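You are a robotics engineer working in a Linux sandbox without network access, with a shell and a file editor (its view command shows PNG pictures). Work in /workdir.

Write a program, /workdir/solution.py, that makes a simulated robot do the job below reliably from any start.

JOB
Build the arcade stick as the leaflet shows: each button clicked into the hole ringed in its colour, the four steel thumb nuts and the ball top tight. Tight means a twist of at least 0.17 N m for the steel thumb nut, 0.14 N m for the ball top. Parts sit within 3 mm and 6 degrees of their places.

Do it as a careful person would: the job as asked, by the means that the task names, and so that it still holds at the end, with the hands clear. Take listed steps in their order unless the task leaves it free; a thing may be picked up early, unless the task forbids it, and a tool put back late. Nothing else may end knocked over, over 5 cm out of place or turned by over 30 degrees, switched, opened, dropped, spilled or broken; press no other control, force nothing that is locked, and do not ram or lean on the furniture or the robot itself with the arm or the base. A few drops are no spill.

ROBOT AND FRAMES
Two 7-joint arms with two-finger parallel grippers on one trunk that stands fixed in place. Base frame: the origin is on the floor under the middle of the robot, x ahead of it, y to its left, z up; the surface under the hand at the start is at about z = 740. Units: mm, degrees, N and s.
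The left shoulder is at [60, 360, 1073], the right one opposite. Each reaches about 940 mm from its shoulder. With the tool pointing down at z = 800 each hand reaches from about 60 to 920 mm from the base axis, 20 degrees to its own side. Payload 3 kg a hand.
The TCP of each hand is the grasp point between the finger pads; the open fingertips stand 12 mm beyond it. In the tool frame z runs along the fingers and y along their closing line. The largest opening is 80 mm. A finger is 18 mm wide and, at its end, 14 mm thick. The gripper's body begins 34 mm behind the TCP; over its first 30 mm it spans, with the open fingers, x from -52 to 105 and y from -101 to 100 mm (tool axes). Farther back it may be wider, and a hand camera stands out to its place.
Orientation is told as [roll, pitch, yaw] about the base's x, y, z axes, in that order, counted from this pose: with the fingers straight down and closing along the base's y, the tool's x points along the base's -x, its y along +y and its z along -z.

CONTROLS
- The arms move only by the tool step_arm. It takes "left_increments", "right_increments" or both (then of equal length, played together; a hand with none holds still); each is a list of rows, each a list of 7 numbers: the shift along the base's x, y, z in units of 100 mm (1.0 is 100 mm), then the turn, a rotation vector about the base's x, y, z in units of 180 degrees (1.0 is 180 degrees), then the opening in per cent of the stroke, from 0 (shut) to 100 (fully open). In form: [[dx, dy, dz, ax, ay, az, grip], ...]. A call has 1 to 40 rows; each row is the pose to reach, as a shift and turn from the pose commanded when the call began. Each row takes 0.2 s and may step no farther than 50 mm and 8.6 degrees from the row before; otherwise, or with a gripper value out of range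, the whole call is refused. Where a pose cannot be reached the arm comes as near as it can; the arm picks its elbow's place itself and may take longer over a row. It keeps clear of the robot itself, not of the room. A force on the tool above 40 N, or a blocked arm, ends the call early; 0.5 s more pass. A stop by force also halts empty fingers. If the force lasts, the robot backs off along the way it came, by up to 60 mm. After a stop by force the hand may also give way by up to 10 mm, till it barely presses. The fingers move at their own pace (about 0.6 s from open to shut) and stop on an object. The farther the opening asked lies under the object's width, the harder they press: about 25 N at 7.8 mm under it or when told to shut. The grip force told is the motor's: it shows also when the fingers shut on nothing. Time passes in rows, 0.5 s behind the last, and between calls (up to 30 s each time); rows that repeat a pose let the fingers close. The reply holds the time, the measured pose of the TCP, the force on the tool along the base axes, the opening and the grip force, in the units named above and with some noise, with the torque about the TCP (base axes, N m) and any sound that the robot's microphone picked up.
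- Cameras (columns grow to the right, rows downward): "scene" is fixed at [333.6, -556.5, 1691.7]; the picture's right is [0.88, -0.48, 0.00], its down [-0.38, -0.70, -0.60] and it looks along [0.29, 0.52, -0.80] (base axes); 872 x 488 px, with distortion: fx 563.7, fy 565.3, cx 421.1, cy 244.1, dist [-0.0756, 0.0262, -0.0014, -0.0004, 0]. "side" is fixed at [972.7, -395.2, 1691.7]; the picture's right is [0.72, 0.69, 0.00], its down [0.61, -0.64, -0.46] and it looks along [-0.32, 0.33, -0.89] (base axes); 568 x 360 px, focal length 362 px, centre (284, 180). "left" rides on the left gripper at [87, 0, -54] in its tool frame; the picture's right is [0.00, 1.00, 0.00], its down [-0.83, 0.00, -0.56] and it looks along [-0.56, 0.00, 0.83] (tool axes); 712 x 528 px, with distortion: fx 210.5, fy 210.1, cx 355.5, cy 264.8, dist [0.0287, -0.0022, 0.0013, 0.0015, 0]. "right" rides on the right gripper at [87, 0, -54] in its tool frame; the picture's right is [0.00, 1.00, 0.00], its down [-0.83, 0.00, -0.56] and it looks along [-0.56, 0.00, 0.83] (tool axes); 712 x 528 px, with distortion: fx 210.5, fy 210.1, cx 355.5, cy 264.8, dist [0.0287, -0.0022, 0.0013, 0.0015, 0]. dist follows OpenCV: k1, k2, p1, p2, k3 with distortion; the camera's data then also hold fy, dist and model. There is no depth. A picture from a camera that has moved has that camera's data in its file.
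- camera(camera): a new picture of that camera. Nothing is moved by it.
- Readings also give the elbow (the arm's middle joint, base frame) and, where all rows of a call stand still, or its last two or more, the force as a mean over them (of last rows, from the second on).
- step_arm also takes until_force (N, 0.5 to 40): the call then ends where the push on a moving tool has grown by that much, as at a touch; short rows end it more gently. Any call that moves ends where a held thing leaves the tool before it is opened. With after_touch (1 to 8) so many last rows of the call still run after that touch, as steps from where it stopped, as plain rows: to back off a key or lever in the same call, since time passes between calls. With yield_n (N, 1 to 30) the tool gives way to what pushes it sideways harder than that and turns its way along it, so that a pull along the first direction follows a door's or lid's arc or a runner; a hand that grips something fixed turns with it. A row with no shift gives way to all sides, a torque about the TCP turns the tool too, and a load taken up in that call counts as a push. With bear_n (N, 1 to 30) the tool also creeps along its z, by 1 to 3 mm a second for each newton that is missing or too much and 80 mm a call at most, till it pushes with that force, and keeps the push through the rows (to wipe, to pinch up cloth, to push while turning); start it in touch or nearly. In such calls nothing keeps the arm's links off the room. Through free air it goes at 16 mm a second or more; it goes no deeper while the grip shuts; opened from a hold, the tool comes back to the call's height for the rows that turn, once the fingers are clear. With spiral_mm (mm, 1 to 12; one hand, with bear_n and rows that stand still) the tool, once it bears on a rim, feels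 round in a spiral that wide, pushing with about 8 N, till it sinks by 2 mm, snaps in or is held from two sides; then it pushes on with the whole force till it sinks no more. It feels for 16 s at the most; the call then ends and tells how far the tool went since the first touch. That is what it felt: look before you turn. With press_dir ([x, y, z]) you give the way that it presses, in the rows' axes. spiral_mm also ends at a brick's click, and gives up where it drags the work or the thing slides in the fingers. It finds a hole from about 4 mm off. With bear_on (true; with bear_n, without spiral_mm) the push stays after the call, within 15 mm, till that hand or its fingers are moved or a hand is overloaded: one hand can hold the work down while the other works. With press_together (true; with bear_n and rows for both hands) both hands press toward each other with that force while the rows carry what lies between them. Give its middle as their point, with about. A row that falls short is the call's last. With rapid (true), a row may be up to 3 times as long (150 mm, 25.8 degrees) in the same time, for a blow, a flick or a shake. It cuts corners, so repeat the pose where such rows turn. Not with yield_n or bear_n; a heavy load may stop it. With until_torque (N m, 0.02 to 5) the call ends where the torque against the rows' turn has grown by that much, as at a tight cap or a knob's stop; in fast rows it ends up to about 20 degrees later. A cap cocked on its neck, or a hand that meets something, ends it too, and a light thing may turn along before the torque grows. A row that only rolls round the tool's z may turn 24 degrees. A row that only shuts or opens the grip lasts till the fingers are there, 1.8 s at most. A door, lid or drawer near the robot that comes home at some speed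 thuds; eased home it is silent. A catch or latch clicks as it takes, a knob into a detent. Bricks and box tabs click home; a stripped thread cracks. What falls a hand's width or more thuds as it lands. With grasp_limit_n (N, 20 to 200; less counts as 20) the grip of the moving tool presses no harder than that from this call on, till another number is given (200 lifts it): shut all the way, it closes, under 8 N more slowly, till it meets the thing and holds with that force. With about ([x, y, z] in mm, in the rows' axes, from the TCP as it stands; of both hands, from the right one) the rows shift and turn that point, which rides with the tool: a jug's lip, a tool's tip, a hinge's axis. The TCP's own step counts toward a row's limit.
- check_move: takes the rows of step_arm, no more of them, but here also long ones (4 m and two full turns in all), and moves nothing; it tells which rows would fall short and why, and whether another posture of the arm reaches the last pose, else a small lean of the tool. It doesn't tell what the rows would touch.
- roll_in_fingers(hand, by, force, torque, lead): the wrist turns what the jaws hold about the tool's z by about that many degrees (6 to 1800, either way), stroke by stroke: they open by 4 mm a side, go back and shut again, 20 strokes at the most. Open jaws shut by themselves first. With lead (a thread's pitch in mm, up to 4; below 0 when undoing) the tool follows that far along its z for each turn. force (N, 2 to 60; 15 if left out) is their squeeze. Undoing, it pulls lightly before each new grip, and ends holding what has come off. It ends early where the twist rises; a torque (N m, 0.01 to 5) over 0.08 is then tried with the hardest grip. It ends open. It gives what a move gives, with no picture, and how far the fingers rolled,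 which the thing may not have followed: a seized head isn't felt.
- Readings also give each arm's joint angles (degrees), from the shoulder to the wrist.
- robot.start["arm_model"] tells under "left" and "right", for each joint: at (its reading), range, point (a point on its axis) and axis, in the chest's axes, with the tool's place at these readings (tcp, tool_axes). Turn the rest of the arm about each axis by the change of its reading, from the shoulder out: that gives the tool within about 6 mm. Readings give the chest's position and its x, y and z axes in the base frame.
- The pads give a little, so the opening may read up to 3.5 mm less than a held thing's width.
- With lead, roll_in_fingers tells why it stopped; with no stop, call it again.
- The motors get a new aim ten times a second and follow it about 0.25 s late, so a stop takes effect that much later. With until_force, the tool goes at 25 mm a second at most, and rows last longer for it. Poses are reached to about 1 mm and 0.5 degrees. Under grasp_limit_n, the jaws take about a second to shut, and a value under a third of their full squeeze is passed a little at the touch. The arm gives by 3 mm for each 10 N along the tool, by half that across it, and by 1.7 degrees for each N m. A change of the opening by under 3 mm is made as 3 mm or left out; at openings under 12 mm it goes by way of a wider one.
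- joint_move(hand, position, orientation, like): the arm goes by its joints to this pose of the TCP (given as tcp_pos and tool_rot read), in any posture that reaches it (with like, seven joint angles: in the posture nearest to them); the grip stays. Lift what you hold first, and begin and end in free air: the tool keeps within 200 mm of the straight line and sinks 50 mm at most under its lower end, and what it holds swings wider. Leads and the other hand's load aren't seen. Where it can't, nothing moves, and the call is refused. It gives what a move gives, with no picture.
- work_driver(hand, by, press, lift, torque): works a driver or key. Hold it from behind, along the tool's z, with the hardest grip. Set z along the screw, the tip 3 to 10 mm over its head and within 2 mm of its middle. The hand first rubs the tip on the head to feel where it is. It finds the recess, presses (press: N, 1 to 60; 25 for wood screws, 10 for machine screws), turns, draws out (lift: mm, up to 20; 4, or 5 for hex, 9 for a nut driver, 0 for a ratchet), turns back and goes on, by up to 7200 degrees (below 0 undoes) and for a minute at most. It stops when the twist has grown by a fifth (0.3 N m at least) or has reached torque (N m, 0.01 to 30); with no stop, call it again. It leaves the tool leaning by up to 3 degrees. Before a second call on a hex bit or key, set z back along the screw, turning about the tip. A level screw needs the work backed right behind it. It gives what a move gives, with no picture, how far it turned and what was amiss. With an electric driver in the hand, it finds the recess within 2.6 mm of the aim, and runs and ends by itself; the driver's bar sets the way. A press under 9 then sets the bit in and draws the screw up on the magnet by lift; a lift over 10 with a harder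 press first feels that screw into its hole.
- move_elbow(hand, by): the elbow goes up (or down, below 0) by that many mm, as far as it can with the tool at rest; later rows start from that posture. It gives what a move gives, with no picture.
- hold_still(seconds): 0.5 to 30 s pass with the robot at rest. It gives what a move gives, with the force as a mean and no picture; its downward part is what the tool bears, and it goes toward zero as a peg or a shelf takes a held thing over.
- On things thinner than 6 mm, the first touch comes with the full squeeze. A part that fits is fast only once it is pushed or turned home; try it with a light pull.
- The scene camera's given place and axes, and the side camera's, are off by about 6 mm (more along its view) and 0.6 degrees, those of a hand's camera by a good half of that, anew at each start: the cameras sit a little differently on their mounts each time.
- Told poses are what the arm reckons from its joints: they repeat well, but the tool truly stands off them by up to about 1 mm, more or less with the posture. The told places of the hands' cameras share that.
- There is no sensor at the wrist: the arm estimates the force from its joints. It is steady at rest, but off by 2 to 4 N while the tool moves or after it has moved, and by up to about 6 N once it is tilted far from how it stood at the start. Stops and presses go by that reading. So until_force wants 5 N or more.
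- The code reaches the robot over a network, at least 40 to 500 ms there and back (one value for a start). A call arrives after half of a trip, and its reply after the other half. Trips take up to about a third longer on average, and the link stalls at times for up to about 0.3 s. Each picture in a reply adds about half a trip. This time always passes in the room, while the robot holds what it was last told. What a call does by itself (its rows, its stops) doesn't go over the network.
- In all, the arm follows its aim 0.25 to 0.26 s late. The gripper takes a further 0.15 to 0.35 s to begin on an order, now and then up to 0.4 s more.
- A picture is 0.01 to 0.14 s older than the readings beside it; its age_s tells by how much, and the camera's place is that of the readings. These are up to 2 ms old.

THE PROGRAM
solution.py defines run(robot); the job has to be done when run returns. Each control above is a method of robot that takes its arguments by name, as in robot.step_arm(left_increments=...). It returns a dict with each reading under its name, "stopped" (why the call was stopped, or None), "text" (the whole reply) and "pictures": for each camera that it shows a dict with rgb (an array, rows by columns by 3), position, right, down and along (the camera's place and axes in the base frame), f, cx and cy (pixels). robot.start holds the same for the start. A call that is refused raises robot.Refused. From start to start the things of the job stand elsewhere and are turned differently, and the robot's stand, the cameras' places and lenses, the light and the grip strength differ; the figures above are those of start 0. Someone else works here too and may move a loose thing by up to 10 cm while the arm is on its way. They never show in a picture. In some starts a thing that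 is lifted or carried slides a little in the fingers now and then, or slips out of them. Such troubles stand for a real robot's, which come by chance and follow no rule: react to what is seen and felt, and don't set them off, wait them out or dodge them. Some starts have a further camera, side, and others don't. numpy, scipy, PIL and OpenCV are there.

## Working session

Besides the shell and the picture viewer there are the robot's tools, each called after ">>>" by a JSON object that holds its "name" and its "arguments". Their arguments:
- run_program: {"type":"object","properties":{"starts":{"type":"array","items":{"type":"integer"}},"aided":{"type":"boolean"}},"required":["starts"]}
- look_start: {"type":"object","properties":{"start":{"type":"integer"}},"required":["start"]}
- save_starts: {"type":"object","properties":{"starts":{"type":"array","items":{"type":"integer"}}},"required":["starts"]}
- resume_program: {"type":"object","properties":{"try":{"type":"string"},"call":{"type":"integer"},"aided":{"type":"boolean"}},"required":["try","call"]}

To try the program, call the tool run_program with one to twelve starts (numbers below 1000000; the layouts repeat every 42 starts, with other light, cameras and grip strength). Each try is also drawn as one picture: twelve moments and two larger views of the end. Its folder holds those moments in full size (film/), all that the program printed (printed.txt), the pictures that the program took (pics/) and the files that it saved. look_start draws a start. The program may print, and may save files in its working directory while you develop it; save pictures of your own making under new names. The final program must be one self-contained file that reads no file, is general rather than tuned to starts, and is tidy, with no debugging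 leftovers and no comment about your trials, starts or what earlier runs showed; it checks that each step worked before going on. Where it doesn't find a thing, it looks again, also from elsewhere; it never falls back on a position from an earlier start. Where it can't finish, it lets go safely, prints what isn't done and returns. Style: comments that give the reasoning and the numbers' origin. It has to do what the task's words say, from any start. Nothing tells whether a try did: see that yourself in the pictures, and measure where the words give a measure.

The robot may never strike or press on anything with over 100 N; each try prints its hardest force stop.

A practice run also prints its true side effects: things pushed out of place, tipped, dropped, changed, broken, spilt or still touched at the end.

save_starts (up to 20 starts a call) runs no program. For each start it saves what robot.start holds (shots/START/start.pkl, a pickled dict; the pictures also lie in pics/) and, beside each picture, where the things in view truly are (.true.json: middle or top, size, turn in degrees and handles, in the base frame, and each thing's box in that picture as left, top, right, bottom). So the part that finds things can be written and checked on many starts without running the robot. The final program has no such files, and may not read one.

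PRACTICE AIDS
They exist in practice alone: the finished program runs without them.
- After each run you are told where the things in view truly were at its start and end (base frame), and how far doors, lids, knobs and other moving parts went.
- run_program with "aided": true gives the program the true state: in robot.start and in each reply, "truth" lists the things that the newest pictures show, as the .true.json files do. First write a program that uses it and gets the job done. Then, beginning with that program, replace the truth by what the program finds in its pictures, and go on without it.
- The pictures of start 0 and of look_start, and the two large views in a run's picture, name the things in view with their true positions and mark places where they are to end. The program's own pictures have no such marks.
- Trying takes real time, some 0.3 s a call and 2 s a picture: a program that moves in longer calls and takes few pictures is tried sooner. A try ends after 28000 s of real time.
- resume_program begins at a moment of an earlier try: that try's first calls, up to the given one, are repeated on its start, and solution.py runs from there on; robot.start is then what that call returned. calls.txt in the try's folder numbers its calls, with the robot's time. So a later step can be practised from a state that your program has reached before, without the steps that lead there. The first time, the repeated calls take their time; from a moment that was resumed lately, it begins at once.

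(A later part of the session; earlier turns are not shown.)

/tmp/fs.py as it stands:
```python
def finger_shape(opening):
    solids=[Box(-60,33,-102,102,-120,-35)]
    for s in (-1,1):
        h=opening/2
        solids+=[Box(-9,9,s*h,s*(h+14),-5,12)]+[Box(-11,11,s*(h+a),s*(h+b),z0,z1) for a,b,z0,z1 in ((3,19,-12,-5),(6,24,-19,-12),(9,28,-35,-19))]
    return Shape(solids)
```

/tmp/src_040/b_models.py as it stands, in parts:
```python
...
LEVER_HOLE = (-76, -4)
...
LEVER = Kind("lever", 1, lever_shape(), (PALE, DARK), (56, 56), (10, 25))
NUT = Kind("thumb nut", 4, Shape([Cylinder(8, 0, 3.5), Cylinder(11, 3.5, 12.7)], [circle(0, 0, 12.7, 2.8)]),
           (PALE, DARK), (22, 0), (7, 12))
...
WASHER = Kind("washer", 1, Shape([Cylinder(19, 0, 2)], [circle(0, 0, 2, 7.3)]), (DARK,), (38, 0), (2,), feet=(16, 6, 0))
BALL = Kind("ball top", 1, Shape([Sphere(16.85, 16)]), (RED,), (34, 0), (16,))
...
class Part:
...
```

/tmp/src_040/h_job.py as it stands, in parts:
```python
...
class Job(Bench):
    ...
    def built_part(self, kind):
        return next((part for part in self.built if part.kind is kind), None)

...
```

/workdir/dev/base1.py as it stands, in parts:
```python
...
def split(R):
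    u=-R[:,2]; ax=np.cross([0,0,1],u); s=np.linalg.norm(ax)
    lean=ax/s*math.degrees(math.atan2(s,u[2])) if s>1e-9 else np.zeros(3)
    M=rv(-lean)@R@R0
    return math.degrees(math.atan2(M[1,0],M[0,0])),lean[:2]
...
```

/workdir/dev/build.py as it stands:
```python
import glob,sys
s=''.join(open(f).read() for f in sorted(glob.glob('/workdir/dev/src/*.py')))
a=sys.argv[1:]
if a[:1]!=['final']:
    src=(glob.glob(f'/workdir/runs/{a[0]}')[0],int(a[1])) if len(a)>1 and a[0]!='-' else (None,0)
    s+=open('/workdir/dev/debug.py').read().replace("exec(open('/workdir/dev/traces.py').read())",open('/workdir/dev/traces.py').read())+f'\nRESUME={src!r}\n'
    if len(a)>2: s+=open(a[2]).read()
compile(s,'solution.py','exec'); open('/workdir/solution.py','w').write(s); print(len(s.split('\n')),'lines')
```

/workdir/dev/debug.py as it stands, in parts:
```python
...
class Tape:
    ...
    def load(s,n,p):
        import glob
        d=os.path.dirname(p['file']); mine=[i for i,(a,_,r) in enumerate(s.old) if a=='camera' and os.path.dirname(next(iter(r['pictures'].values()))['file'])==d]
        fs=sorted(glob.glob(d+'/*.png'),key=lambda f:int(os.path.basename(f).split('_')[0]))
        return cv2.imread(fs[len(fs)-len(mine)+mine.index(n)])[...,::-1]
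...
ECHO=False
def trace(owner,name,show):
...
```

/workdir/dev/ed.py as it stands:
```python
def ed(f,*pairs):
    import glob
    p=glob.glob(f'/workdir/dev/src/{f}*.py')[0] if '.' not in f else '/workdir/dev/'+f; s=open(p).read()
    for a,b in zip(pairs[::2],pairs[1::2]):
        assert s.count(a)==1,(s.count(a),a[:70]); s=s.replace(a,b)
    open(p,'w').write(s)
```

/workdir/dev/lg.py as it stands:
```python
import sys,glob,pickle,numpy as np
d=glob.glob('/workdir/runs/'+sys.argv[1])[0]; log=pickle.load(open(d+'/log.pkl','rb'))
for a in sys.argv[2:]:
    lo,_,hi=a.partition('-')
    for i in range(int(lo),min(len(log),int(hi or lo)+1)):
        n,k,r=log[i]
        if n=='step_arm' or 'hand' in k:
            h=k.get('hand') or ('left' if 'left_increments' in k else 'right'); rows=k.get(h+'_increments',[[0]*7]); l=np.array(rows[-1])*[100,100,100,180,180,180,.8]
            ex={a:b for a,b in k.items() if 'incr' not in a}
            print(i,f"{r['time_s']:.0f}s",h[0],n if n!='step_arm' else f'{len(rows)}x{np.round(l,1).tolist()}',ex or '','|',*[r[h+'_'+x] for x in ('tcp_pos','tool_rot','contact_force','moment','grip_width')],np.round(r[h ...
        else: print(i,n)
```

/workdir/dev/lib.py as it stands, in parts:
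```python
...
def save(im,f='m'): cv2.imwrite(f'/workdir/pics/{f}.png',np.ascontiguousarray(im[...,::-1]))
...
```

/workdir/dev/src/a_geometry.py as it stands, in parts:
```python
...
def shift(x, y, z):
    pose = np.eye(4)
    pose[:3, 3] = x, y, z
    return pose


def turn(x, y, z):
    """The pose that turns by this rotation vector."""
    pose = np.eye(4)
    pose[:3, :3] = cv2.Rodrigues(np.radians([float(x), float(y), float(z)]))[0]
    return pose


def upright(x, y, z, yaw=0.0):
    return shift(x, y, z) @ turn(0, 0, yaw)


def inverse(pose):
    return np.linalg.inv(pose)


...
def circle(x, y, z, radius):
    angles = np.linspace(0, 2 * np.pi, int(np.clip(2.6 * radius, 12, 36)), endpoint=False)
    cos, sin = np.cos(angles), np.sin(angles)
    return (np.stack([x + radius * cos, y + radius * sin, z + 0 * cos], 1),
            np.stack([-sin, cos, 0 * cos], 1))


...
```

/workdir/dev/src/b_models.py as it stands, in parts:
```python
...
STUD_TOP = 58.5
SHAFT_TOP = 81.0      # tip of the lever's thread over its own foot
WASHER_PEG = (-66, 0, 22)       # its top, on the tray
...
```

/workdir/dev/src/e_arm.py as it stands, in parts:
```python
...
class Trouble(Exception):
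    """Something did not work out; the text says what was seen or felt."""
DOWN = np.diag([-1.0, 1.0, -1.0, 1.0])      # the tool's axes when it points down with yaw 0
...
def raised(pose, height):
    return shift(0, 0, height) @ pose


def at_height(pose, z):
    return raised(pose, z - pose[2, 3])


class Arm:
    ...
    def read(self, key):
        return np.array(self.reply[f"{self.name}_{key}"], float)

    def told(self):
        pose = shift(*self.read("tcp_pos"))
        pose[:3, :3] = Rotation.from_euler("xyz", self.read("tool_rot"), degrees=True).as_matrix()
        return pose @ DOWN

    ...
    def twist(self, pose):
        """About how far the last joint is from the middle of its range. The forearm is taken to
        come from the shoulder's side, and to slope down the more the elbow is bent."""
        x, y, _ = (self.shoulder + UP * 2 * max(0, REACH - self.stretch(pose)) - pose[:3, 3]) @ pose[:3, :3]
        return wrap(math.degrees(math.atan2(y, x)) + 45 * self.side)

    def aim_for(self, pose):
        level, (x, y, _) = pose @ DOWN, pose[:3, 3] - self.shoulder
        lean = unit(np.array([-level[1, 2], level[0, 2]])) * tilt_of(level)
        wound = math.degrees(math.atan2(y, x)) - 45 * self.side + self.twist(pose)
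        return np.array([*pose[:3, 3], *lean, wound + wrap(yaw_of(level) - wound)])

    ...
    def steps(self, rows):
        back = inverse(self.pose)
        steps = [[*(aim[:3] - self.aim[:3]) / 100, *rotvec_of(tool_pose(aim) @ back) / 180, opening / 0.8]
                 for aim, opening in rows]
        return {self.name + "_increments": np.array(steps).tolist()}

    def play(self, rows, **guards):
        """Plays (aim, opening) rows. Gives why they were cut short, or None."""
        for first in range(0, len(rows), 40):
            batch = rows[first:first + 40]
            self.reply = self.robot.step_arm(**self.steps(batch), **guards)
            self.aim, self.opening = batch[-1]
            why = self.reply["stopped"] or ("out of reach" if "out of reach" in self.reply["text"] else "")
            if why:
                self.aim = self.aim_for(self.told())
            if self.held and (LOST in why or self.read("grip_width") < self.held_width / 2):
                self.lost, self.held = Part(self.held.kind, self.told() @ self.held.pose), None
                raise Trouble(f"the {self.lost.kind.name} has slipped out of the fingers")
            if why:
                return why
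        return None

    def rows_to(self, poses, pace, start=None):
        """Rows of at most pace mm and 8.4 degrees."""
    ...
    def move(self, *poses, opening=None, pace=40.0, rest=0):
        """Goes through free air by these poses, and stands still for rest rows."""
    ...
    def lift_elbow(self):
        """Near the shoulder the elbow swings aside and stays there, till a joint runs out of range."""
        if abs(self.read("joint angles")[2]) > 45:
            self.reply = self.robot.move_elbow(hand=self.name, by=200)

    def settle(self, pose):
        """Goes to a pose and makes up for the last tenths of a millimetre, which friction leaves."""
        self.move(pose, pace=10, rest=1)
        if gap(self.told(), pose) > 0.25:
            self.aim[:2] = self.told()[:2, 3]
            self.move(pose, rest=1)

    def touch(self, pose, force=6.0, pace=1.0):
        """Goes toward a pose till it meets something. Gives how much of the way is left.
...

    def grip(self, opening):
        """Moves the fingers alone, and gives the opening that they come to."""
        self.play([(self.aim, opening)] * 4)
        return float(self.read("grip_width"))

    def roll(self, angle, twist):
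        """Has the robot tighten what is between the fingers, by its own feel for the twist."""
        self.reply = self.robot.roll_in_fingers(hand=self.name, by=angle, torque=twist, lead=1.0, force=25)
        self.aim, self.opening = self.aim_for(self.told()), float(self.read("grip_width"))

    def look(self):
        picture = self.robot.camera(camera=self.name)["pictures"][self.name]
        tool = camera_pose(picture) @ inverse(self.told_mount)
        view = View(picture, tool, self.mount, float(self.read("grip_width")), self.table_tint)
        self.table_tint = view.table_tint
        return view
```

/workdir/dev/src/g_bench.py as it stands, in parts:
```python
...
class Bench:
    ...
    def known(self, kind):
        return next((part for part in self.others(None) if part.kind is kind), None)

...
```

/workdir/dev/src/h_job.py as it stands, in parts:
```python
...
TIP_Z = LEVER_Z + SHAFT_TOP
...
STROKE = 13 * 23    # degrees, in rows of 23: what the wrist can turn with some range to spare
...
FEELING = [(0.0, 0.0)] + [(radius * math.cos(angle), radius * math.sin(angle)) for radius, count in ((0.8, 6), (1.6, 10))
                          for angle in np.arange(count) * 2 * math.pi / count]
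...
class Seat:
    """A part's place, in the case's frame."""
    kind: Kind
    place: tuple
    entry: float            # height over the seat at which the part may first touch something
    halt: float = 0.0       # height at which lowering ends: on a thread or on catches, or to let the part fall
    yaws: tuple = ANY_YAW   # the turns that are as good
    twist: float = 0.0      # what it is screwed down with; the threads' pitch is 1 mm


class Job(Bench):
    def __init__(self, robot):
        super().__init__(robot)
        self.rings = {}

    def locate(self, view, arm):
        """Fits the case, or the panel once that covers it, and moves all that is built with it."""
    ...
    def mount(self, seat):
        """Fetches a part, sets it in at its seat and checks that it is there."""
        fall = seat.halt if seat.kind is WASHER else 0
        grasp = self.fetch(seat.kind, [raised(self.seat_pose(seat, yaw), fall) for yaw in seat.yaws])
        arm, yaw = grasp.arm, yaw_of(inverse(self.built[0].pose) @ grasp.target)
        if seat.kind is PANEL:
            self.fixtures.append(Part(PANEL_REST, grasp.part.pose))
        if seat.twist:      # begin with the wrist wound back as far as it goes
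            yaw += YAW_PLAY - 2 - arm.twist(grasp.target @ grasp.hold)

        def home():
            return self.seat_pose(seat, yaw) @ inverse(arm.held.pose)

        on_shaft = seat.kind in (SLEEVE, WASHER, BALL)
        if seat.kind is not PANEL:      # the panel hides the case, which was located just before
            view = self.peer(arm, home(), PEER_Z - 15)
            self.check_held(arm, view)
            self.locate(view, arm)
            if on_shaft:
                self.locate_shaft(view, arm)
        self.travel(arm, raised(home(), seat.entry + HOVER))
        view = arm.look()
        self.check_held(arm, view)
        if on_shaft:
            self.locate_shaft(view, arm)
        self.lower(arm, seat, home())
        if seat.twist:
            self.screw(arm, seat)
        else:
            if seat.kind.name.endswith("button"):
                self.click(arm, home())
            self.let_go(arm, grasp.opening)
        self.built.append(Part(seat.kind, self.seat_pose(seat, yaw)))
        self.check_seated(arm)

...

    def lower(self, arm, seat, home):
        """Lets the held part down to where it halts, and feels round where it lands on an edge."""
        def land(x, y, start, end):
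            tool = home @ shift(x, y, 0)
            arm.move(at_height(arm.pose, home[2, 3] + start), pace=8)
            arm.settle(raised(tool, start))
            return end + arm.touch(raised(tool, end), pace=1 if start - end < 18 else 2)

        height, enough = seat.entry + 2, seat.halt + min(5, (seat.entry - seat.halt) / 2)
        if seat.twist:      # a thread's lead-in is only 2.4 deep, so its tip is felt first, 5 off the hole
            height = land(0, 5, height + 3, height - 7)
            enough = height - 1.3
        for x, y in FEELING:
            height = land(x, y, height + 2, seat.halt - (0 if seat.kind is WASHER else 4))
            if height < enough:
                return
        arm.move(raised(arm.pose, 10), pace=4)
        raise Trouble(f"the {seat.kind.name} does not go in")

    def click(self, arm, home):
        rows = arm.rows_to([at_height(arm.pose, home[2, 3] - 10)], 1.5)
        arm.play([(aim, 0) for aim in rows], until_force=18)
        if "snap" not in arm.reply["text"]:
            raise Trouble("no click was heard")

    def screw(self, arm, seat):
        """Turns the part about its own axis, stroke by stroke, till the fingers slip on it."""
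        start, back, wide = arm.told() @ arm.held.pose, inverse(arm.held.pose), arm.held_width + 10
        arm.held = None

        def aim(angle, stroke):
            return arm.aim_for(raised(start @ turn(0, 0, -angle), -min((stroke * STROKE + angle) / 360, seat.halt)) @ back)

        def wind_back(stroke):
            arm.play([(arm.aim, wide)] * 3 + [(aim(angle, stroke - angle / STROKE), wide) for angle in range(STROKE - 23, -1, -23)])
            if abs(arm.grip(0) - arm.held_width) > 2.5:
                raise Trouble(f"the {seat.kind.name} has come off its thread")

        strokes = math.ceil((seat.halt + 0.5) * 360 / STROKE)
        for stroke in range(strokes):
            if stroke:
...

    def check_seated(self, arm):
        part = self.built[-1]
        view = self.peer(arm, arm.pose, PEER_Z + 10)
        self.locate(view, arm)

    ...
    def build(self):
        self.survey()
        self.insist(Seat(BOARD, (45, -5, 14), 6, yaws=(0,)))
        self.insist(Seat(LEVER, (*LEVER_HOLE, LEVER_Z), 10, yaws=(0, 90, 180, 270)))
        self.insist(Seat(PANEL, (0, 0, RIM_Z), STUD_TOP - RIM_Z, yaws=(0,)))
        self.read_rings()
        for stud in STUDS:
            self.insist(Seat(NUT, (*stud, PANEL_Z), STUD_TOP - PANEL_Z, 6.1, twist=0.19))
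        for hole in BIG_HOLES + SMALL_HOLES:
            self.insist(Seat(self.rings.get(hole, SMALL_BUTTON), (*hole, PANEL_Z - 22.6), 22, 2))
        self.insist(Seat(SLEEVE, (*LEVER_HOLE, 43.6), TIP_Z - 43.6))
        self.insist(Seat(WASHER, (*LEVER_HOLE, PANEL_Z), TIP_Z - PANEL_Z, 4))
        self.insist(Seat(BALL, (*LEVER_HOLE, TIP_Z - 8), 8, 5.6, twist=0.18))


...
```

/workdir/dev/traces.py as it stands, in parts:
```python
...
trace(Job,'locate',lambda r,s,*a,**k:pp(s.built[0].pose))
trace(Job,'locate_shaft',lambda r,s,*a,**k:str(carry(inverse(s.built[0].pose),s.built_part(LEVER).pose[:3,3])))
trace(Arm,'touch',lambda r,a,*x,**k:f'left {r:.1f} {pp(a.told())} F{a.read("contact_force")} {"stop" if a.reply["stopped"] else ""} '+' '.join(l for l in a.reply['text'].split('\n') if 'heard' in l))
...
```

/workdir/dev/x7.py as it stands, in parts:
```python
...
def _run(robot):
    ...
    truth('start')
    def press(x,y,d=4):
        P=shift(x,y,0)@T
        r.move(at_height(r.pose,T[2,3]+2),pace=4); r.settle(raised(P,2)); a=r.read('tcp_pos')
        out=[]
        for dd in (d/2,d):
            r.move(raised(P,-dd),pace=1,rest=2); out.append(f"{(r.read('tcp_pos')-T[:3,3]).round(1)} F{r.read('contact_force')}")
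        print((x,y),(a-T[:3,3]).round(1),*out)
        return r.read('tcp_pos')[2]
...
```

```bash
cd /workdir/runs; cat 041_start6/printed.txt; echo; cat 042_start2/printed.txt; cd ../dev; python3 lg.py 043_start2 217-221; grep twist ../runs/043_start*/trace.txt; python3 - <<'EOF'
import pickle
log=pickle.load(open('/workdir/runs/043_start2/log.pkl','rb'))
for i,(n,k,r) in enumerate(log):
    if n=='roll_in_fingers': print(i,k,r['time_s']-log[i-1][2]['time_s']); print(r['text']) if i<300 else print(r['stopped'])
EOF
```

```text
(528.1,112.4,803.4) y-58.5 t0.7
start [-39.0] [-90.0] 30.3
0 808.5 -0.3 | 1 808.4 3.9 | 2 808.4 5.8 | 3 808.4 5.8 | 4 808.4 8.4 | 5 808.4 10.5 | 6 808.3 12.2 | 7 807.6 12.6 | 8 806.5 12.8 | 9 805.9 13.8 | 10 805.0 13.4 | 11 803.5 13.8 | 12 803.1 14.8 | 
until 0.15 True -1.6
until 0.2 False -29.0
until 0.25 True -3.9
until 0.3 True -20.3
until 0.35 False -29.0
after slow [-42.0] [-90.0] 32.4
hammer [-43.0] [-90.0] 32.2
hammer [-45.0] [-90.0] 31.6
hammer [-45.0] [-90.0] 32.2
roll 0.2 ['fingers rolled: 2.0', 'strokes: 2', 'stopped: the twist at the wrist rose to the torque asked for']
roll [-45.0] [-90.0] 34.2
roll 0.25 ['fingers rolled: 60.0', 'strokes: 2']
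roll [-45.0] [-90.0] 34.6
roll 0.3 ['fingers rolled: 60.0', 'strokes: 1']
roll [-45.0] [-90.0] 34.5
calls 1 real 111 cpu 1

(527.4,212.4,804.0) y147.9 t0.2
start [-137.0] [-90.0]; roll ['fingers rolled: 262.0', 'strokes: 10', 'stopped: it turns too hard, or the strokes slip, at about 0.37 N m']
f6 [126.0] [-90.0]; roll ['fingers rolled: 268.0', 'strokes: 8', 'stopped: it turns too hard, or the strokes slip, at about 0.34 N m']
f6 [123.0] [-90.0]; roll ['fingers rolled: 263.0', 'strokes: 8', 'stopped: it turns too hard, or the strokes slip, at about 0.45 N m']
f6 [120.0] [-90.0]; ['fingers rolled: 90.0', 'strokes: 2']
f9 [120.0] [-90.0]; ['fingers rolled: 90.0', 'strokes: 4']
f12 [120.0] [-90.0]; ['fingers rolled: 90.0', 'strokes: 2']
f16 [120.0] [-90.0]; 
16.9 fast [120.0] [-90.0]; slow [119.0] [-90.0]; 
26.4 fast [119.0] [-90.0]; slow [119.0] [-90.0]; 
26.5 fast [118.0] [-90.0]; slow [118.0] [-90.0]; 
31.6 fast [118.0] [-90.0]; slow [117.0] [-90.0]; 
39.6 fast [116.0] [-90.0]; slow [115.0] [-90.0]; 
44.8 fast [115.0] [-90.0]; slow [114.0] [-90.0]; 
hammer [113.0] [-90.0]; hammer [113.0] [-90.0]; hammer [112.0] [-90.0];     return self._answer()
           ~~~~~~~~~~~~^^
Refused: row 1 steps farther than a row can; nothing moved

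calls 1 real 281 cpu 1
217 438s l 4x[0.0, 0.0, 0.0, 0.0, -0.0, -0.0, 0.0]  | [528.2, 213.9, 803.9] [0.4, 0.4, 87.3] [-1.6, -1.8, 0.5] [0.31, -0.01, 0.05] 20.9 [41, 22, -21, 138, 22, 23, 89] 
218 442s l 13x[-0.6, -0.2, -0.3, -0.1, -0.0, 61.0, 0.0]  | [528.5, 212.4, 804.0] [0.0, 0.6, 148.4] [1.4, -4.0, 2.1] [0.14, 0.16, 0.2] 21.3 [-21, 26, 34, 137, -34, 25, -170] 
219 446s l 16x[0.6, 0.2, 0.0, 0.1, 0.0, -61.0, 31.3]  | [528.9, 213.7, 803.8] [0.0, 0.6, 88.0] [0.7, -0.1, 1.8] [0.1, -0.06, -0.12] 31.2 [41, 22, -21, 138, 22, 23, 89] 
220 448s l 4x[0.0, 0.0, 0.0, 0.0, -0.0, -0.0, 0.0]  | [528.3, 213.9, 803.4] [0.0, 0.5, 87.5] [-2.9, -0.1, 1.4] [0.22, -0.29, -0.03] 21.3 [41, 22, -21, 138, 22, 23, 89] 
221 462s l roll_in_fingers {'hand': 'left', 'by': 60, 'torque': 0.19, 'lead': 1.0, 'force': 25} | [528.1, 213.9, 803.3] [0.0, 0.5, 65.9] [0.9, -0.3, 0.9] [0.12, 0.19, -0.05] 34.2 [37, 22, -17, 138, 18, 22, 70] ose to the torque asked for fingers rolled: 22.0 strokes: 2 stopped: the twist at the wrist rose to the torque asked for
../runs/043_start2/trace.txt:221 462s STOP roll_in_fingers the twist at the wrist rose to the torque asked for
../runs/043_start2/trace.txt:221 462s twist ['fingers rolled: 22.0', 'strokes: 2', 'stopped: the twist at the wrist rose to the torque asked for']
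../runs/043_start2/trace.txt:427 853s twist ['fingers rolled: 60.0', 'strokes: 3']
../runs/043_start2/trace.txt:485 1001s STOP roll_in_fingers the twist at the wrist rose to the torque asked for
../runs/043_start2/trace.txt:485 1001s twist ['fingers rolled: 2.0', 'strokes: 2', 'stopped: the twist at the wrist rose to the torque asked for']
../runs/043_start5/trace.txt:    self.insist(Seat(NUT, (*stud, PANEL_Z), STUD_TOP - PANEL_Z, 6.1, twist=0.19))
../runs/043_start6/trace.txt:    self.insist(Seat(NUT, (*stud, PANEL_Z), STUD_TOP - PANEL_Z, 6.1, twist=0.19))
../runs/043_start8/trace.txt:171 321s STOP roll_in_fingers the twist at the wrist rose to the torque asked for
../runs/043_start8/trace.txt:171 321s twist ['fingers rolled: 2.0', 'strokes: 2', 'stopped: the twist at the wrist rose to the torque asked for']
../runs/043_start8/trace.txt:473 775s STOP roll_in_fingers the twist at the wrist rose to the torque asked for
../runs/043_start8/trace.txt:473 775s twist ['fingers rolled: 1.0', 'strokes: 2', 'stopped: the twist at the wrist rose to the torque asked for']
../runs/043_start8/trace.txt:550 934s STOP roll_in_fingers the twist at the wrist rose to the torque asked for
../runs/043_start8/trace.txt:550 934s twist ['fingers rolled: 2.0', 'strokes: 2', 'stopped: the twist at the wrist rose to the torque asked for']
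../runs/043_start8/trace.txt:628 1099s STOP roll_in_fingers the twist at the wrist rose to the torque asked for
../runs/043_start8/trace.txt:628 1099s twist ['fingers rolled: 2.0', 'strokes: 2', 'stopped: the twist at the wrist rose to the torque asked for']
221 {'hand': 'left', 'by': 60, 'torque': 0.19, 'lead': 1.0, 'force': 25} 13.200000000000045
time_s: 461.6
left_tcp_pos: [528.1, 213.9, 803.3]
left_tool_rot: [0.0, 0.5, 65.9]
left_contact_force: [0.9, -0.3, 0.9]
left_mean force: [0.87, -0.43, 0.89]
left_moment: [0.12, 0.19, -0.05]
left_grip_width: 34.2
left_finger_force: 0.0
left_joint angles: [36.6, 21.8, -16.9, 137.9, 17.8, 22.2, 70.2]
left_elbow: [226.9, 266.0, 1337.0]
right_tcp_pos: [329.8, -560.0, 1079.5]
right_tool_rot: [0.2, -0.1, -0.1]
right_contact_force: [0.3, 1.2, 0.9]
right_mean force: [0.31, 1.19, 0.88]
right_moment: [-0.05, 0.04, -0.02]
right_grip_width: 79.4
right_finger_force: 0.1
right_joint angles: [-8.9, -43.2, -24.8, 153.0, -17.8, 68.4, -20.7]
right_elbow: [-104.9, -368.9, 1355.0]
chest position: [0.0, 0.1, 1073.1]
chest axes: [[1.0, 0.0, 0.0], [0.0, 1.0, 0.0], [0.0, 0.0, 1.0]]
fingers rolled: 22.0
strokes: 2
stopped: the twist at the wrist rose to the torque asked for
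427 {'hand': 'left', 'by': 60, 'torque': 0.19, 'lead': 1.0, 'force': 25} 14.899999999999977
None
485 {'hand': 'left', 'by': 60, 'torque': 0.19, 'lead': 1.0, 'force': 25} 12.099999999999909
the twist at the wrist rose to the torque asked for
```

```bash
cd /workdir/dev; cp -r src /tmp/src_043; cat ed.py; python3 - <<'EOF'
from ed import ed
ed('e','''    def play(self, rows, **guards):
        """Plays (aim, opening) rows. Gives why they were cut short, or None."""
        for first in range(0, len(rows), 40):
            batch = rows[first:first + 40]
            self.reply = self.robot.step_arm(**self.steps(batch), **guards)
''','''    def order(self, control, **arguments):
        try:
            self.reply = getattr(self.robot, control)(**arguments)
        except self.robot.Refused as refusal:
            raise Trouble(f"the robot refused: {refusal}") from refusal

    def play(self, rows, **guards):
        """Plays (aim, opening) rows. Gives why they were cut short, or None."""
        for first in range(0, len(rows), 40):
            batch = rows[first:first + 40]
            self.order("step_arm", **self.steps(batch), **guards)
''',
'''            self.reply = self.robot.move_elbow(hand=self.name, by=200)''','''            self.order("move_elbow", hand=self.name, by=200)''',
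'''    def grip(self, opening):
        """Moves the fingers alone, and gives the opening that they come to."""
        self.play([(self.aim, opening)] * 4)
        return float(self.read("grip_width"))

    def roll(self, angle, twist):
        """Has the robot tighten what is between the fingers, by its own feel for the twist."""
        self.reply = self.robot.roll_in_fingers(hand=self.name, by=angle, torque=twist, lead=1.0, force=25)
        self.aim, self.opening = self.aim_for(self.told()), float(self.read("grip_width"))
''','''    def feel_round(self):
        """Has the robot feel for a hole in a spiral. Gives whether it has sunk in."""
        why = self.play([(self.aim, self.opening)] * 3, bear_n=8, spiral_mm=4)
        self.aim = self.aim_for(self.told())
        return "it sank" in (why or "")

    def grip(self, opening, **limit):
        """Moves the fingers alone, and gives the opening that they come to."""
        self.play([(self.aim, opening)] * 4, **limit)
        return float(self.read("grip_width"))

    def feels_twist(self, twist):
        """Has the robot turn what is between the fingers. Gives whether that took this twist."""
        self.order("roll_in_fingers", hand=self.name, by=60, torque=twist, lead=PITCH, force=25)
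        self.aim, self.opening = self.aim_for(self.told()), float(self.read("grip_width"))
        return "the twist at the wrist rose" in (self.reply["stopped"] or "")
''')
ed('b','''SHAFT_TOP = 81.0 ''','''PITCH = 1.0           # of the studs' threads and the lever's
SHAFT_TOP = 81.0 ''')
s=open('src/h_job.py').read()
a=s.index('    def lower(self'); b=s.index('    def check_seated')
s=s[:a]+'''    def lower(self, arm, seat, home):
        """Lets the held part down to where it halts, and feels round where it lands on an edge."""
        height, enough = seat.entry + 2, seat.halt + min(5, (seat.entry - seat.halt) / 2)
        end = seat.halt - (0 if seat.kind is WASHER else 4)
        for x, y in FEELING:
            tool = home @ shift(x, y, 0)
            arm.move(at_height(arm.pose, home[2, 3] + height + 2), pace=8)
            arm.settle(raised(tool, height + 2))
            height = end + arm.touch(raised(tool, end), pace=1 if height - end < 16 else 2)
            if height < enough:
                return
        raise Trouble(f"the {seat.kind.name} does not go in")

    def click(self, arm, home):
        rows = arm.rows_to([at_height(arm.pose, home[2, 3] - 10)], 1.5)
        arm.play([(aim, 0) for aim in rows], until_force=18)
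        if "snap" not in arm.reply["text"]:
            raise Trouble("no click was heard")

    def start_thread(self, arm, seat, home):
        """A spiral finds the fixed studs. The lever would be dragged about by one; it has play
        enough to find the ball's hole by itself, under a light push (4 mm of give) and a small circle."""
        arm.move(raised(home, seat.entry + 4), pace=8)
        arm.settle(raised(home, seat.entry + 1.5))
        if seat.kind is BALL:
            pushed = raised(home, seat.entry - 4)
            arm.move(pushed, *(pushed @ shift(x, y, 0) for x, y in FEELING[1:7]), pushed, pace=1, rest=2)
            arm.aim[2] = arm.told()[2, 3] - 1.5
            arm.aim = arm.aim_for(arm.pose)
        elif not arm.feel_round():
            raise Trouble(f"the {seat.kind.name} does not find its stud")

    def screw(self, arm, seat):
        """Turns the part about its own axis, stroke by stroke, till the fingers slip on it."""
        start, hold, wide = arm.told() @ arm.held.pose, inverse(arm.held.pose), arm.held_width + 10
        first, arm.held = arm.aim_for(arm.told()), None
        strokes = math.ceil((seat.halt / PITCH + 0.5) * 360 / STROKE)

        def swing(end, stroke, opening, pause=None):
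            """Rolls to an angle of the stroke, and follows the thread; first 3 rows may stand with another opening."""
            begin, depth = (first - arm.aim)[[5, 2]]
            way = np.linspace((begin, depth), (end, min(stroke * STROKE / 360 * PITCH, seat.halt)),
                              math.ceil(abs(end - begin) / 23.01) + 1)
            aims = [arm.aim_for(raised(start @ turn(0, 0, -angle), -down) @ hold) for angle, down in way]
            arm.play([(aims[0], pause)] * 3 * (pause is not None) + [(aim, opening) for aim in aims[1:]])

        def take_anew(stroke):
            swing(0, stroke, wide, wide)
            if abs(arm.grip(0, grasp_limit_n=seat.squeeze) - arm.held_width) > 2.5:
                raise Trouble(f"the {seat.kind.name} has come off its thread")

        for stroke in range(strokes):
            swing(STROKE, stroke + 1, 0)
            take_anew(stroke + 1)
        for _ in range(3):
            # Fingers that shut while they turn bite harder than sliding ones: a weak grip needs that.
            if seat.kind is NUT and arm.read("finger_force") < 33:
                for blow in range(9):
                    swing((blow % 3 + 1) * STROKE / 3, strokes, 0, wide - 4)
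                    if blow % 3 == 2:
                        take_anew(strokes)
            if arm.feels_twist(seat.twist):
                return
            take_anew(strokes)
            swing(STROKE, strokes, 0)
            take_anew(strokes)
        self.doubts.append(f"a {seat.kind.name} is screwed down, but its twist could not be felt")
        arm.grip(wide)

'''+s[b:]
open('src/h_job.py','w').write(s)
ed('h','''        self.lower(arm, seat, home())
        if seat.twist:
            self.screw(arm, seat)
        else:
''','''        if seat.twist:
            self.start_thread(arm, seat, home())
            self.screw(arm, seat)
        else:
            self.lower(arm, seat, home())
''','''    twist: float = 0.0      # what it is screwed down with; the threads' pitch is 1 mm
''','''    twist: float = 0.0      # what it is screwed down with
    squeeze: float = 200.0  # the grip's limit for that, at which the fingers slip before the thread suffers
''','''        self.rings = {}
''','''        self.rings = {}
        self.doubts = []        # what was done, but could not be checked
''','5.6, twist=0.18))','6.8, twist=0.16, squeeze=25))','twist=0.19))','twist=0.18))')
s=open('traces.py').read().replace("s.built_part(LEVER)","s.known(LEVER)")+'''
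trace(Arm,'feels_twist',lambda r,a,t:f'{r} '+str([x for x in a.reply['text'].split('\\n') if x.startswith(('fingers r','strokes'))]))
trace(Job,'start_thread',lambda r,s,a,seat,home:f'{(a.told()-home)[:3,3]} F{a.read("contact_force")} '+str([x[-22:] for x in a.reply['text'].split('\\n') if 'first touch' in x]))
'''
open('traces.py','w').write(s)
s=open('x7.py').read()
s=s[:s.index("    def press(x,y,d=4):")]+'''
    global ECHO; ECHO=True
    j=Job.__new__(Job); j.doubts=[]
    r.held=Part(BALL,shift(0.39,0,19.65)@DOWN); r.held_width=32.3
    seat=Seat(BALL, (*LEVER_HOLE, TIP_Z - 8), 8, 6.8, twist=0.16, squeeze=25)
    T=upright(593.6,68.1,846.2,-126.1)@DOWN
    j.start_thread(r,seat,raised(T,-8))
    g=r.grip; r.mount=r.mount
    def grip(*a,**k):
        p=r.read('tcp_pos'); w=g(*a,**k); print(p,w,r.read('finger_force'),r.read('contact_force'),r.read('moment')); 
        t=robot.camera(camera=r.name).get('truth',[]); t=t['things'] if isinstance(t,dict) else t
        print([(x['name'][:5],x['centre'],x['yaw']) for x in t if x['name'][:4] in('leve','ball','cont') or 'ball' in x['name']]); return w
    r.grip=grip
    j.screw(r,seat); print(j.doubts)
    r.move(raised(r.pose,30),pace=8,opening=60); r.look()
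'''
open('x9.py','w').write(s)
EOF
python3 build.py - 0 x9.py
```

```text
def ed(f,*pairs):
    import glob
    p=glob.glob(f'/workdir/dev/src/{f}*.py')[0] if '.' not in f else '/workdir/dev/'+f; s=open(p).read()
    for a,b in zip(pairs[::2],pairs[1::2]):
        assert s.count(a)==1,(s.count(a),a[:70]); s=s.replace(a,b)
    open(p,'w').write(s)
1829 lines
```

>>> {"name": "resume_program", "arguments": {"try": "runs/043_start8", "call": 1072, "aided": true}}

```text
start 8: the program ran to its end; ended at 1854 s after 46 calls; force stops 0; side effects: none; picture: runs/048_start8/film.png
truly, at the start (base frame, mm): lever unit middle [758.0, 139.0, 780.0], turned -8.0 degrees; encoder board middle [733.0, 18.0, 761.0], turned -88.0 degrees; shaft sleeve middle [764.0, 83.0, 757.0], turned 86.0 degrees; dust washer middle [737.0, -93.0, 757.0], turned -88.0 degrees; control panel middle [705.0, 283.0, 768.0], turned 2.0 degrees; steel thumb nut middle [376.0, -361.0, 746.0], turned 95.0 degrees; steel thumb nut middle [464.0, -248.0, 746.0], turned 151.0 degrees; steel thumb nut middle [580.0, -167.0, 746.0], turned 109.0 degrees; steel thumb nut middle [634.0, -250.0, 746.0], turned 4.0 degrees; red arcade button middle [619.0, -439.0, 755.0], turned -21.0 degrees; yellow arcade button middle [702.0, -179.0, 755.0], turned -137.0 degrees; blue arcade button middle [783.0, -370.0, 755.0], turned -42.0 degrees; white arcade button middle [485.0, -330.0, 755.0], turned -93.0 degrees; blue arcade button middle [466.0, -194.0, 755.0], turned 14.0 degrees; white arcade button middle [567.0, -227.0, 755.0], turned 40.0 degrees; red arcade button middle [663.0, -378.0, 755.0], turned 172.0 degrees
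truly, at the end (base frame, mm): lever unit middle [594.0, 67.0, 786.0], turned -90.0 degrees; shaft sleeve middle [594.0, 67.0, 801.0], turned -4.0 degrees; dust washer middle [594.0, 68.0, 791.0], turned -150.0 degrees; control panel middle [598.0, -8.0, 788.0], turned -90.0 degrees; steel thumb nut middle [664.0, 103.0, 796.0], turned 163.0 degrees; steel thumb nut middle [530.0, 104.0, 796.0], turned -68.0 degrees; steel thumb nut middle [664.0, -121.0, 796.0], turned -163.0 degrees; steel thumb nut middle [530.0, -120.0, 796.0], turned 86.0 degrees; red arcade button middle [579.0, -66.0, 784.0], turned -7.0 degrees; yellow arcade button middle [573.0, -104.0, 784.0], turned -77.0 degrees; blue arcade button middle [568.0, 10.0, 784.0], turned -72.0 degrees; white arcade button middle [611.0, -104.0, 784.0], turned -33.0 degrees; blue arcade button middle [617.0, -66.0, 784.0], turned 44.0 degrees; white arcade button middle [580.0, -28.0, 784.0], turned 130.0 degrees; red arcade button middle [606.0, 10.0, 784.0], turned -173.0 degrees; yellow arcade button middle [618.0, -28.0, 784.0], turned -7.0 degrees
(593.6,67.3,866.0) y-126.1 t0.4
start [('lever unit', [593.0, 68.0, 786.0], -90.0), ('shaft sleeve', [593.0, 67.0, 801.0], -7.0), ('dust washer', [593.0, 67.0, 791.0], -149.0)]
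0 1746s start_thread [0.2 0.  7.6] F[-4.4  1.8  4.7] []
[594.1  67.6 843.8] 32.6 23.7 [-2.8  1.2  0. ] [-0.19 -0.1   0.04]
[('lever', [594.0, 67.0, 787.0], -90.0), ('contr', [598.0, -8.0, 788.0], -90.0)]
[594.6  67.9 842.4] 33.3 23.8 [-2.7  0.3 -0.2] [-0.05 -0.11  0.12]
[('lever', [594.0, 67.0, 787.0], -91.0), ('contr', [598.0, -8.0, 788.0], -90.0)]
[594.6  67.4 842.1] 33.3 22.9 [-1.8  2.1 -1.6] [-0.23 -0.17  0.25]
[('lever', [594.0, 67.0, 787.0], -91.0), ('contr', [598.0, -8.0, 788.0], -90.0)]
[593.7  67.3 841.4] 32.2 23.9 [-3.1  1.3 -1.6] [-0.19 -0.18  0.09]
[('lever', [594.0, 67.0, 787.0], -90.0), ('contr', [598.0, -8.0, 788.0], -90.0)]
[593.6  67.9 840.6] 33.1 23.8 [-2.4  0.6  0.2] [-0.04 -0.27  0.07]
[('lever', [594.0, 67.0, 787.0], -90.0), ('contr', [598.0, -8.0, 788.0], -90.0)]
[594.2  68.1 839.6] 33.4 23.2 [-2.6  2.5 -0.7] [-0.06 -0.1   0.02]
[('lever', [594.0, 67.0, 787.0], -90.0), ('contr', [598.0, -8.0, 788.0], -90.0)]
[594.3  67.6 838.3] 32.6 23.4 [-4.7  1.6 -2.1] [-0.18 -0.39  0.22]
[('lever', [594.0, 67.0, 787.0], -90.0), ('contr', [598.0, -8.0, 788.0], -90.0)]
[594.2  67.1 837.6] 32.3 23.1 [-1.3  1.3 -1.1] [-0.06 -0.12  0.03]
[('lever', [594.0, 67.0, 787.0], -92.0), ('contr', [598.0, -8.0, 788.0], -90.0)]
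[593.9  67.8 837.9] 32.3 23.2 [-2.3  2.  -1.3] [-0.09 -0.16  0.21]
[('lever', [594.0, 67.0, 787.0], -92.0), ('contr', [598.0, -8.0, 788.0], -90.0)]
0 1746s feels_twist True ['fingers rolled: 1.0', 'strokes: 2']
0 1746s screw ok
[]
calls 1 real 109 cpu 1
```

```bash
cd /workdir/dev; ls /workdir/runs/048_start8/pics /workdir/runs/048_start8/film | tail -30; python3 - <<'EOF'
from lib import *
import glob
f=sorted(glob.glob('/workdir/runs/048_start8/pics/*.png'),key=lambda f:int(f.split('/')[-1].split('_')[0]))[-1]
im=cv2.imread(f)[...,::-1][::-1,::-1]
a=cv2.resize(np.ascontiguousarray(im[120:400,200:520]),None,fx=2.2,fy=2.2,interpolation=cv2.INTER_CUBIC)
b=cv2.imread('/workdir/runs/048_start8/film.png')[...,::-1]; print(b.shape)
save(a)
EOF
```

```text
/workdir/runs/048_start8/pics:
1138_right.json
1138_right.png
1139_left.json
1139_left.png
1140_right.json
1140_right.png
1141_right.json
1141_right.png
1149_right.json
1149_right.png
1153_right.json
1153_right.png
1157_right.json
1157_right.png
1161_right.json
1161_right.png
1165_right.json
1165_right.png
1169_right.json
1169_right.png
1173_right.json
1173_right.png
1177_right.json
1177_right.png
1182_right.json
1182_right.png
1185_right.json
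1185_right.png
(1000, 1280, 3)
```

View /workdir/runs/048_start8/film.png

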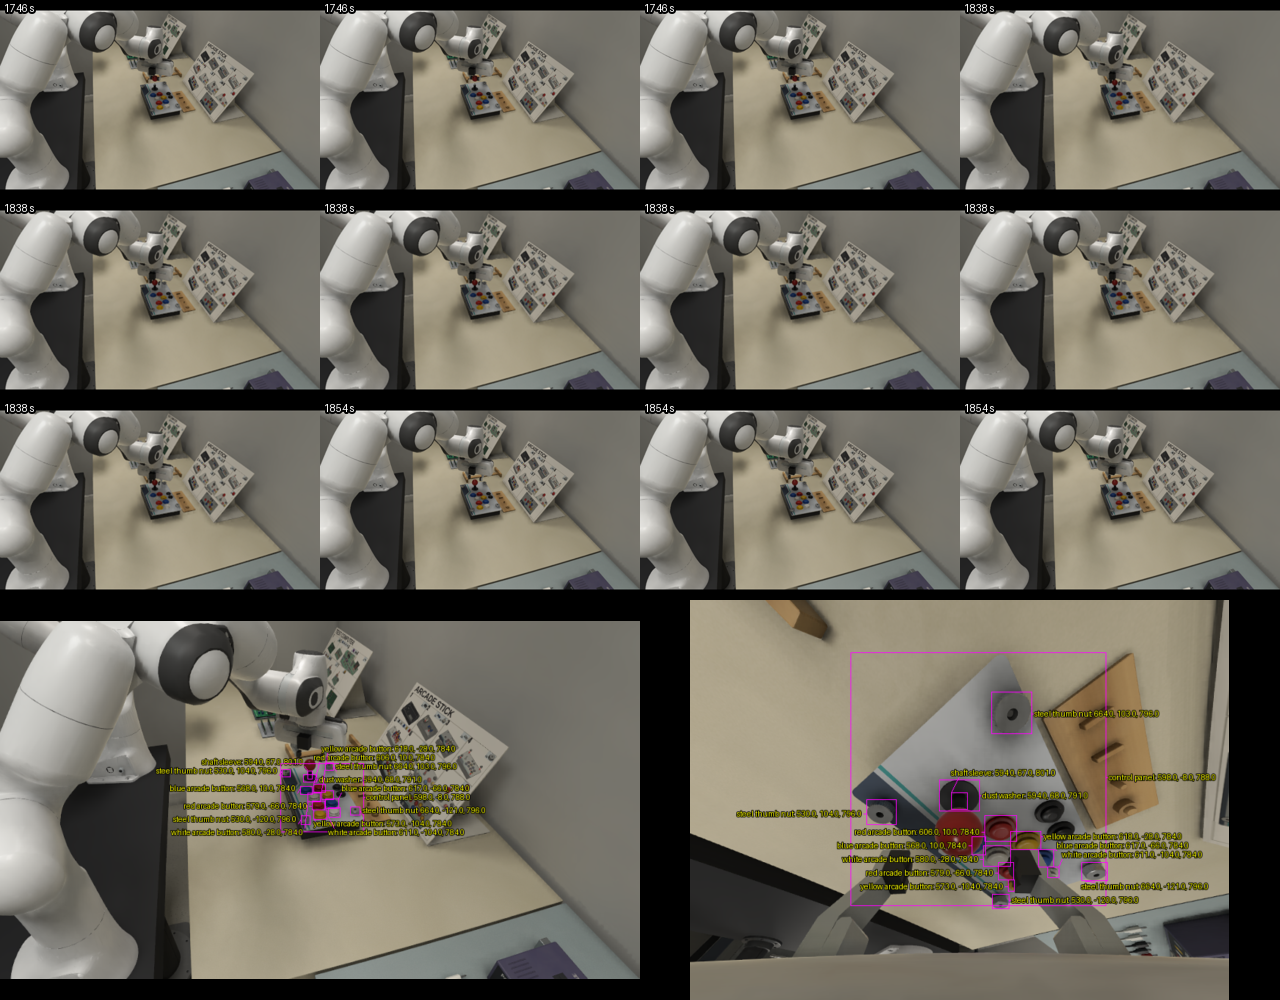

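```bash
cd /workdir/dev; grep -n -B16 -A12 "no click" ../runs/043_start8/trace.txt | cut -c1-150 | head -40; grep -E "touch" ../runs/043_start8/trace.txt | awk '$1>640 && $1<990' | grep stop | cut -c1-110
```

```text
249-691 1194s locate (594.7,0.4,739.6) y-90.0 t0.0
250-691 1194s mount ok
251-692 1194s best_grasp yellow button mounting=True right cost 0.9 w23.2 at (538.6,-392.7,777.0) y45.0 t0.0 to (614.8,-19.6,804.0) y105.0 t0.0
252-694 1197s lift_elbow [-128.  -43.  158.   86.   19.   55.    9.]
253-696 1200s follow (538.7,-393.1,739.9) y0.0 t0.0 0.86 True
254-698 1203s follow (538.5,-393.0,739.1) y-0.0 t0.0 0.76 True
255-701 1207s touch left 0.5 (539.1,-393.0,776.6) y45.0 t0.1 F[-2.6  0.   1.5]  
256-703 1209s fit_held [ 0.9   0.15 37.8 ] [-0.11 -0.05 44.95] 0.60 w22.7 f42.3
257-703 1209s pick ok
258-705 1212s lift_elbow [-161.  -22.  160.  140.   20.   21.  -64.]
259-707 1218s check_held [ 0.89  0.15 37.56] [-0.11 -0.05 44.95] 0.54 w22.7
260-707 1218s locate (594.8,-0.2,739.4) y-90.0 t0.0
261-708 1220s lift_elbow [-122.  -39.  157.   95.   18.   50.  -77.]
262-710 1222s check_held [ 0.9   0.16 37.71] [-0.11 -0.05 44.95] 0.55 w22.7
263-716 1231s touch left 3.6 (614.4,-18.9,806.1) y105.0 t0.2 F[-3.4 -0.1 -0.2] stop 
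264-716 1231s lower ok
265:717 1233s click TROUBLE no click was heard
266:717 1233s mount TROUBLE no click was heard
267-719 1236s lift_elbow [-126.  -39.  156.  103.   22.   42.  -87.]
268-723 1246s touch left 10.2 (365.0,80.8,779.9) y105.1 t0.2 F[-1.2  0.1  0. ] stop 
269-724 1248s put_down ok
270-724 1248s recover done
271-725 1248s best_grasp yellow button mounting=True right cost 0.9 w23.2 at (365.1,79.7,777.0) y105.1 t0.0 to (614.8,-20.2,803.8) y105.0 t0.0
272-727 1251s lift_elbow [-103.  -27.  160.  129.   19.   27.  -63.]
273-729 1253s follow (366.9,71.7,739.8) y60.1 t0.0 0.86 False
274-729 1253s pick ok
275-730 1253s best_grasp yellow button mounting=True right cost 0.9 w23.2 at (366.9,71.7,776.8) y105.1 t0.0 to (614.8,-20.2,803.8) y105.0 t0.0
276-732 1256s lift_elbow [-90. -27. 151. 117.  19.  41. -56.]
277-734 1258s follow (367.1,71.8,739.7) y60.1 t0.0 0.84 True
278-736 1261s follow (367.1,71.7,738.9) y60.1 t0.0 0.76 True
655 1141s touch left 4.7 (603.0,18.6,806.8) y60.5 t0.2 F[-2.6  0.   1.6] stop 
685 1186s touch left 4.2 (565.2,18.3,807.1) y14.8 t0.3 F[-2.  -0.7  1.7] stop 
716 1231s touch left 3.6 (614.4,-18.9,806.1) y105.0 t0.2 F[-3.4 -0.1 -0.2] stop 
723 1246s touch left 10.2 (365.0,80.8,779.9) y105.1 t0.2 F[-1.2  0.1  0. ] stop 
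739 1266s touch left 0.9 (367.5,72.6,776.8) y105.0 t0.1 F[-2.9  2.   0. ] stop 
754 1287s touch left 4.4 (617.6,-28.4,807.1) y105.0 t0.1 F[-3.3  1.2  0.3] stop 
770 1308s touch left 0.4 (567.3,-227.2,776.6) y59.9 t0.0 F[-1.1  0.9  1.5] stop 
786 1330s touch left 4.9 (579.4,-28.0,807.1) y150.0 t0.4 F[-1.8  0.5  1.2] stop 
819 1375s touch left 7.0 (617.5,-65.8,810.4) y89.5 t0.2 F[-2.6  1.7 -0.7] stop 
849 1419s touch left 4.5 (579.6,-66.4,806.9) y44.6 t0.4 F[-1.4 -0.7  0.5] stop 
879 1461s touch left 4.5 (611.5,-103.6,807.1) y105.1 t0.4 F[-1.2  1.7  0.8] stop 
909 1504s touch left 4.4 (573.0,-104.5,807.1) y44.9 t0.5 F[-2.1  0.4  0.6] stop 
939 1546s touch left 4.4 (655.4,-0.5,806.9) y15.4 t0.4 F[-3.2  1.   2.4] stop 
969 1586s touch left 21.1 (654.9,-33.5,824.1) y135.3 t0.4 F[-3.4  1.1  1.3] stop 
973 1590s touch left 23.4 (656.3,-34.7,826.4) y135.3 t0.4 F[-2.9  1.3 -0.6] stop 
980 1600s touch left 4.7 (654.8,-34.4,807.7) y135.5 t0.2 F[-2.8  3.5  0.5] stop 
```

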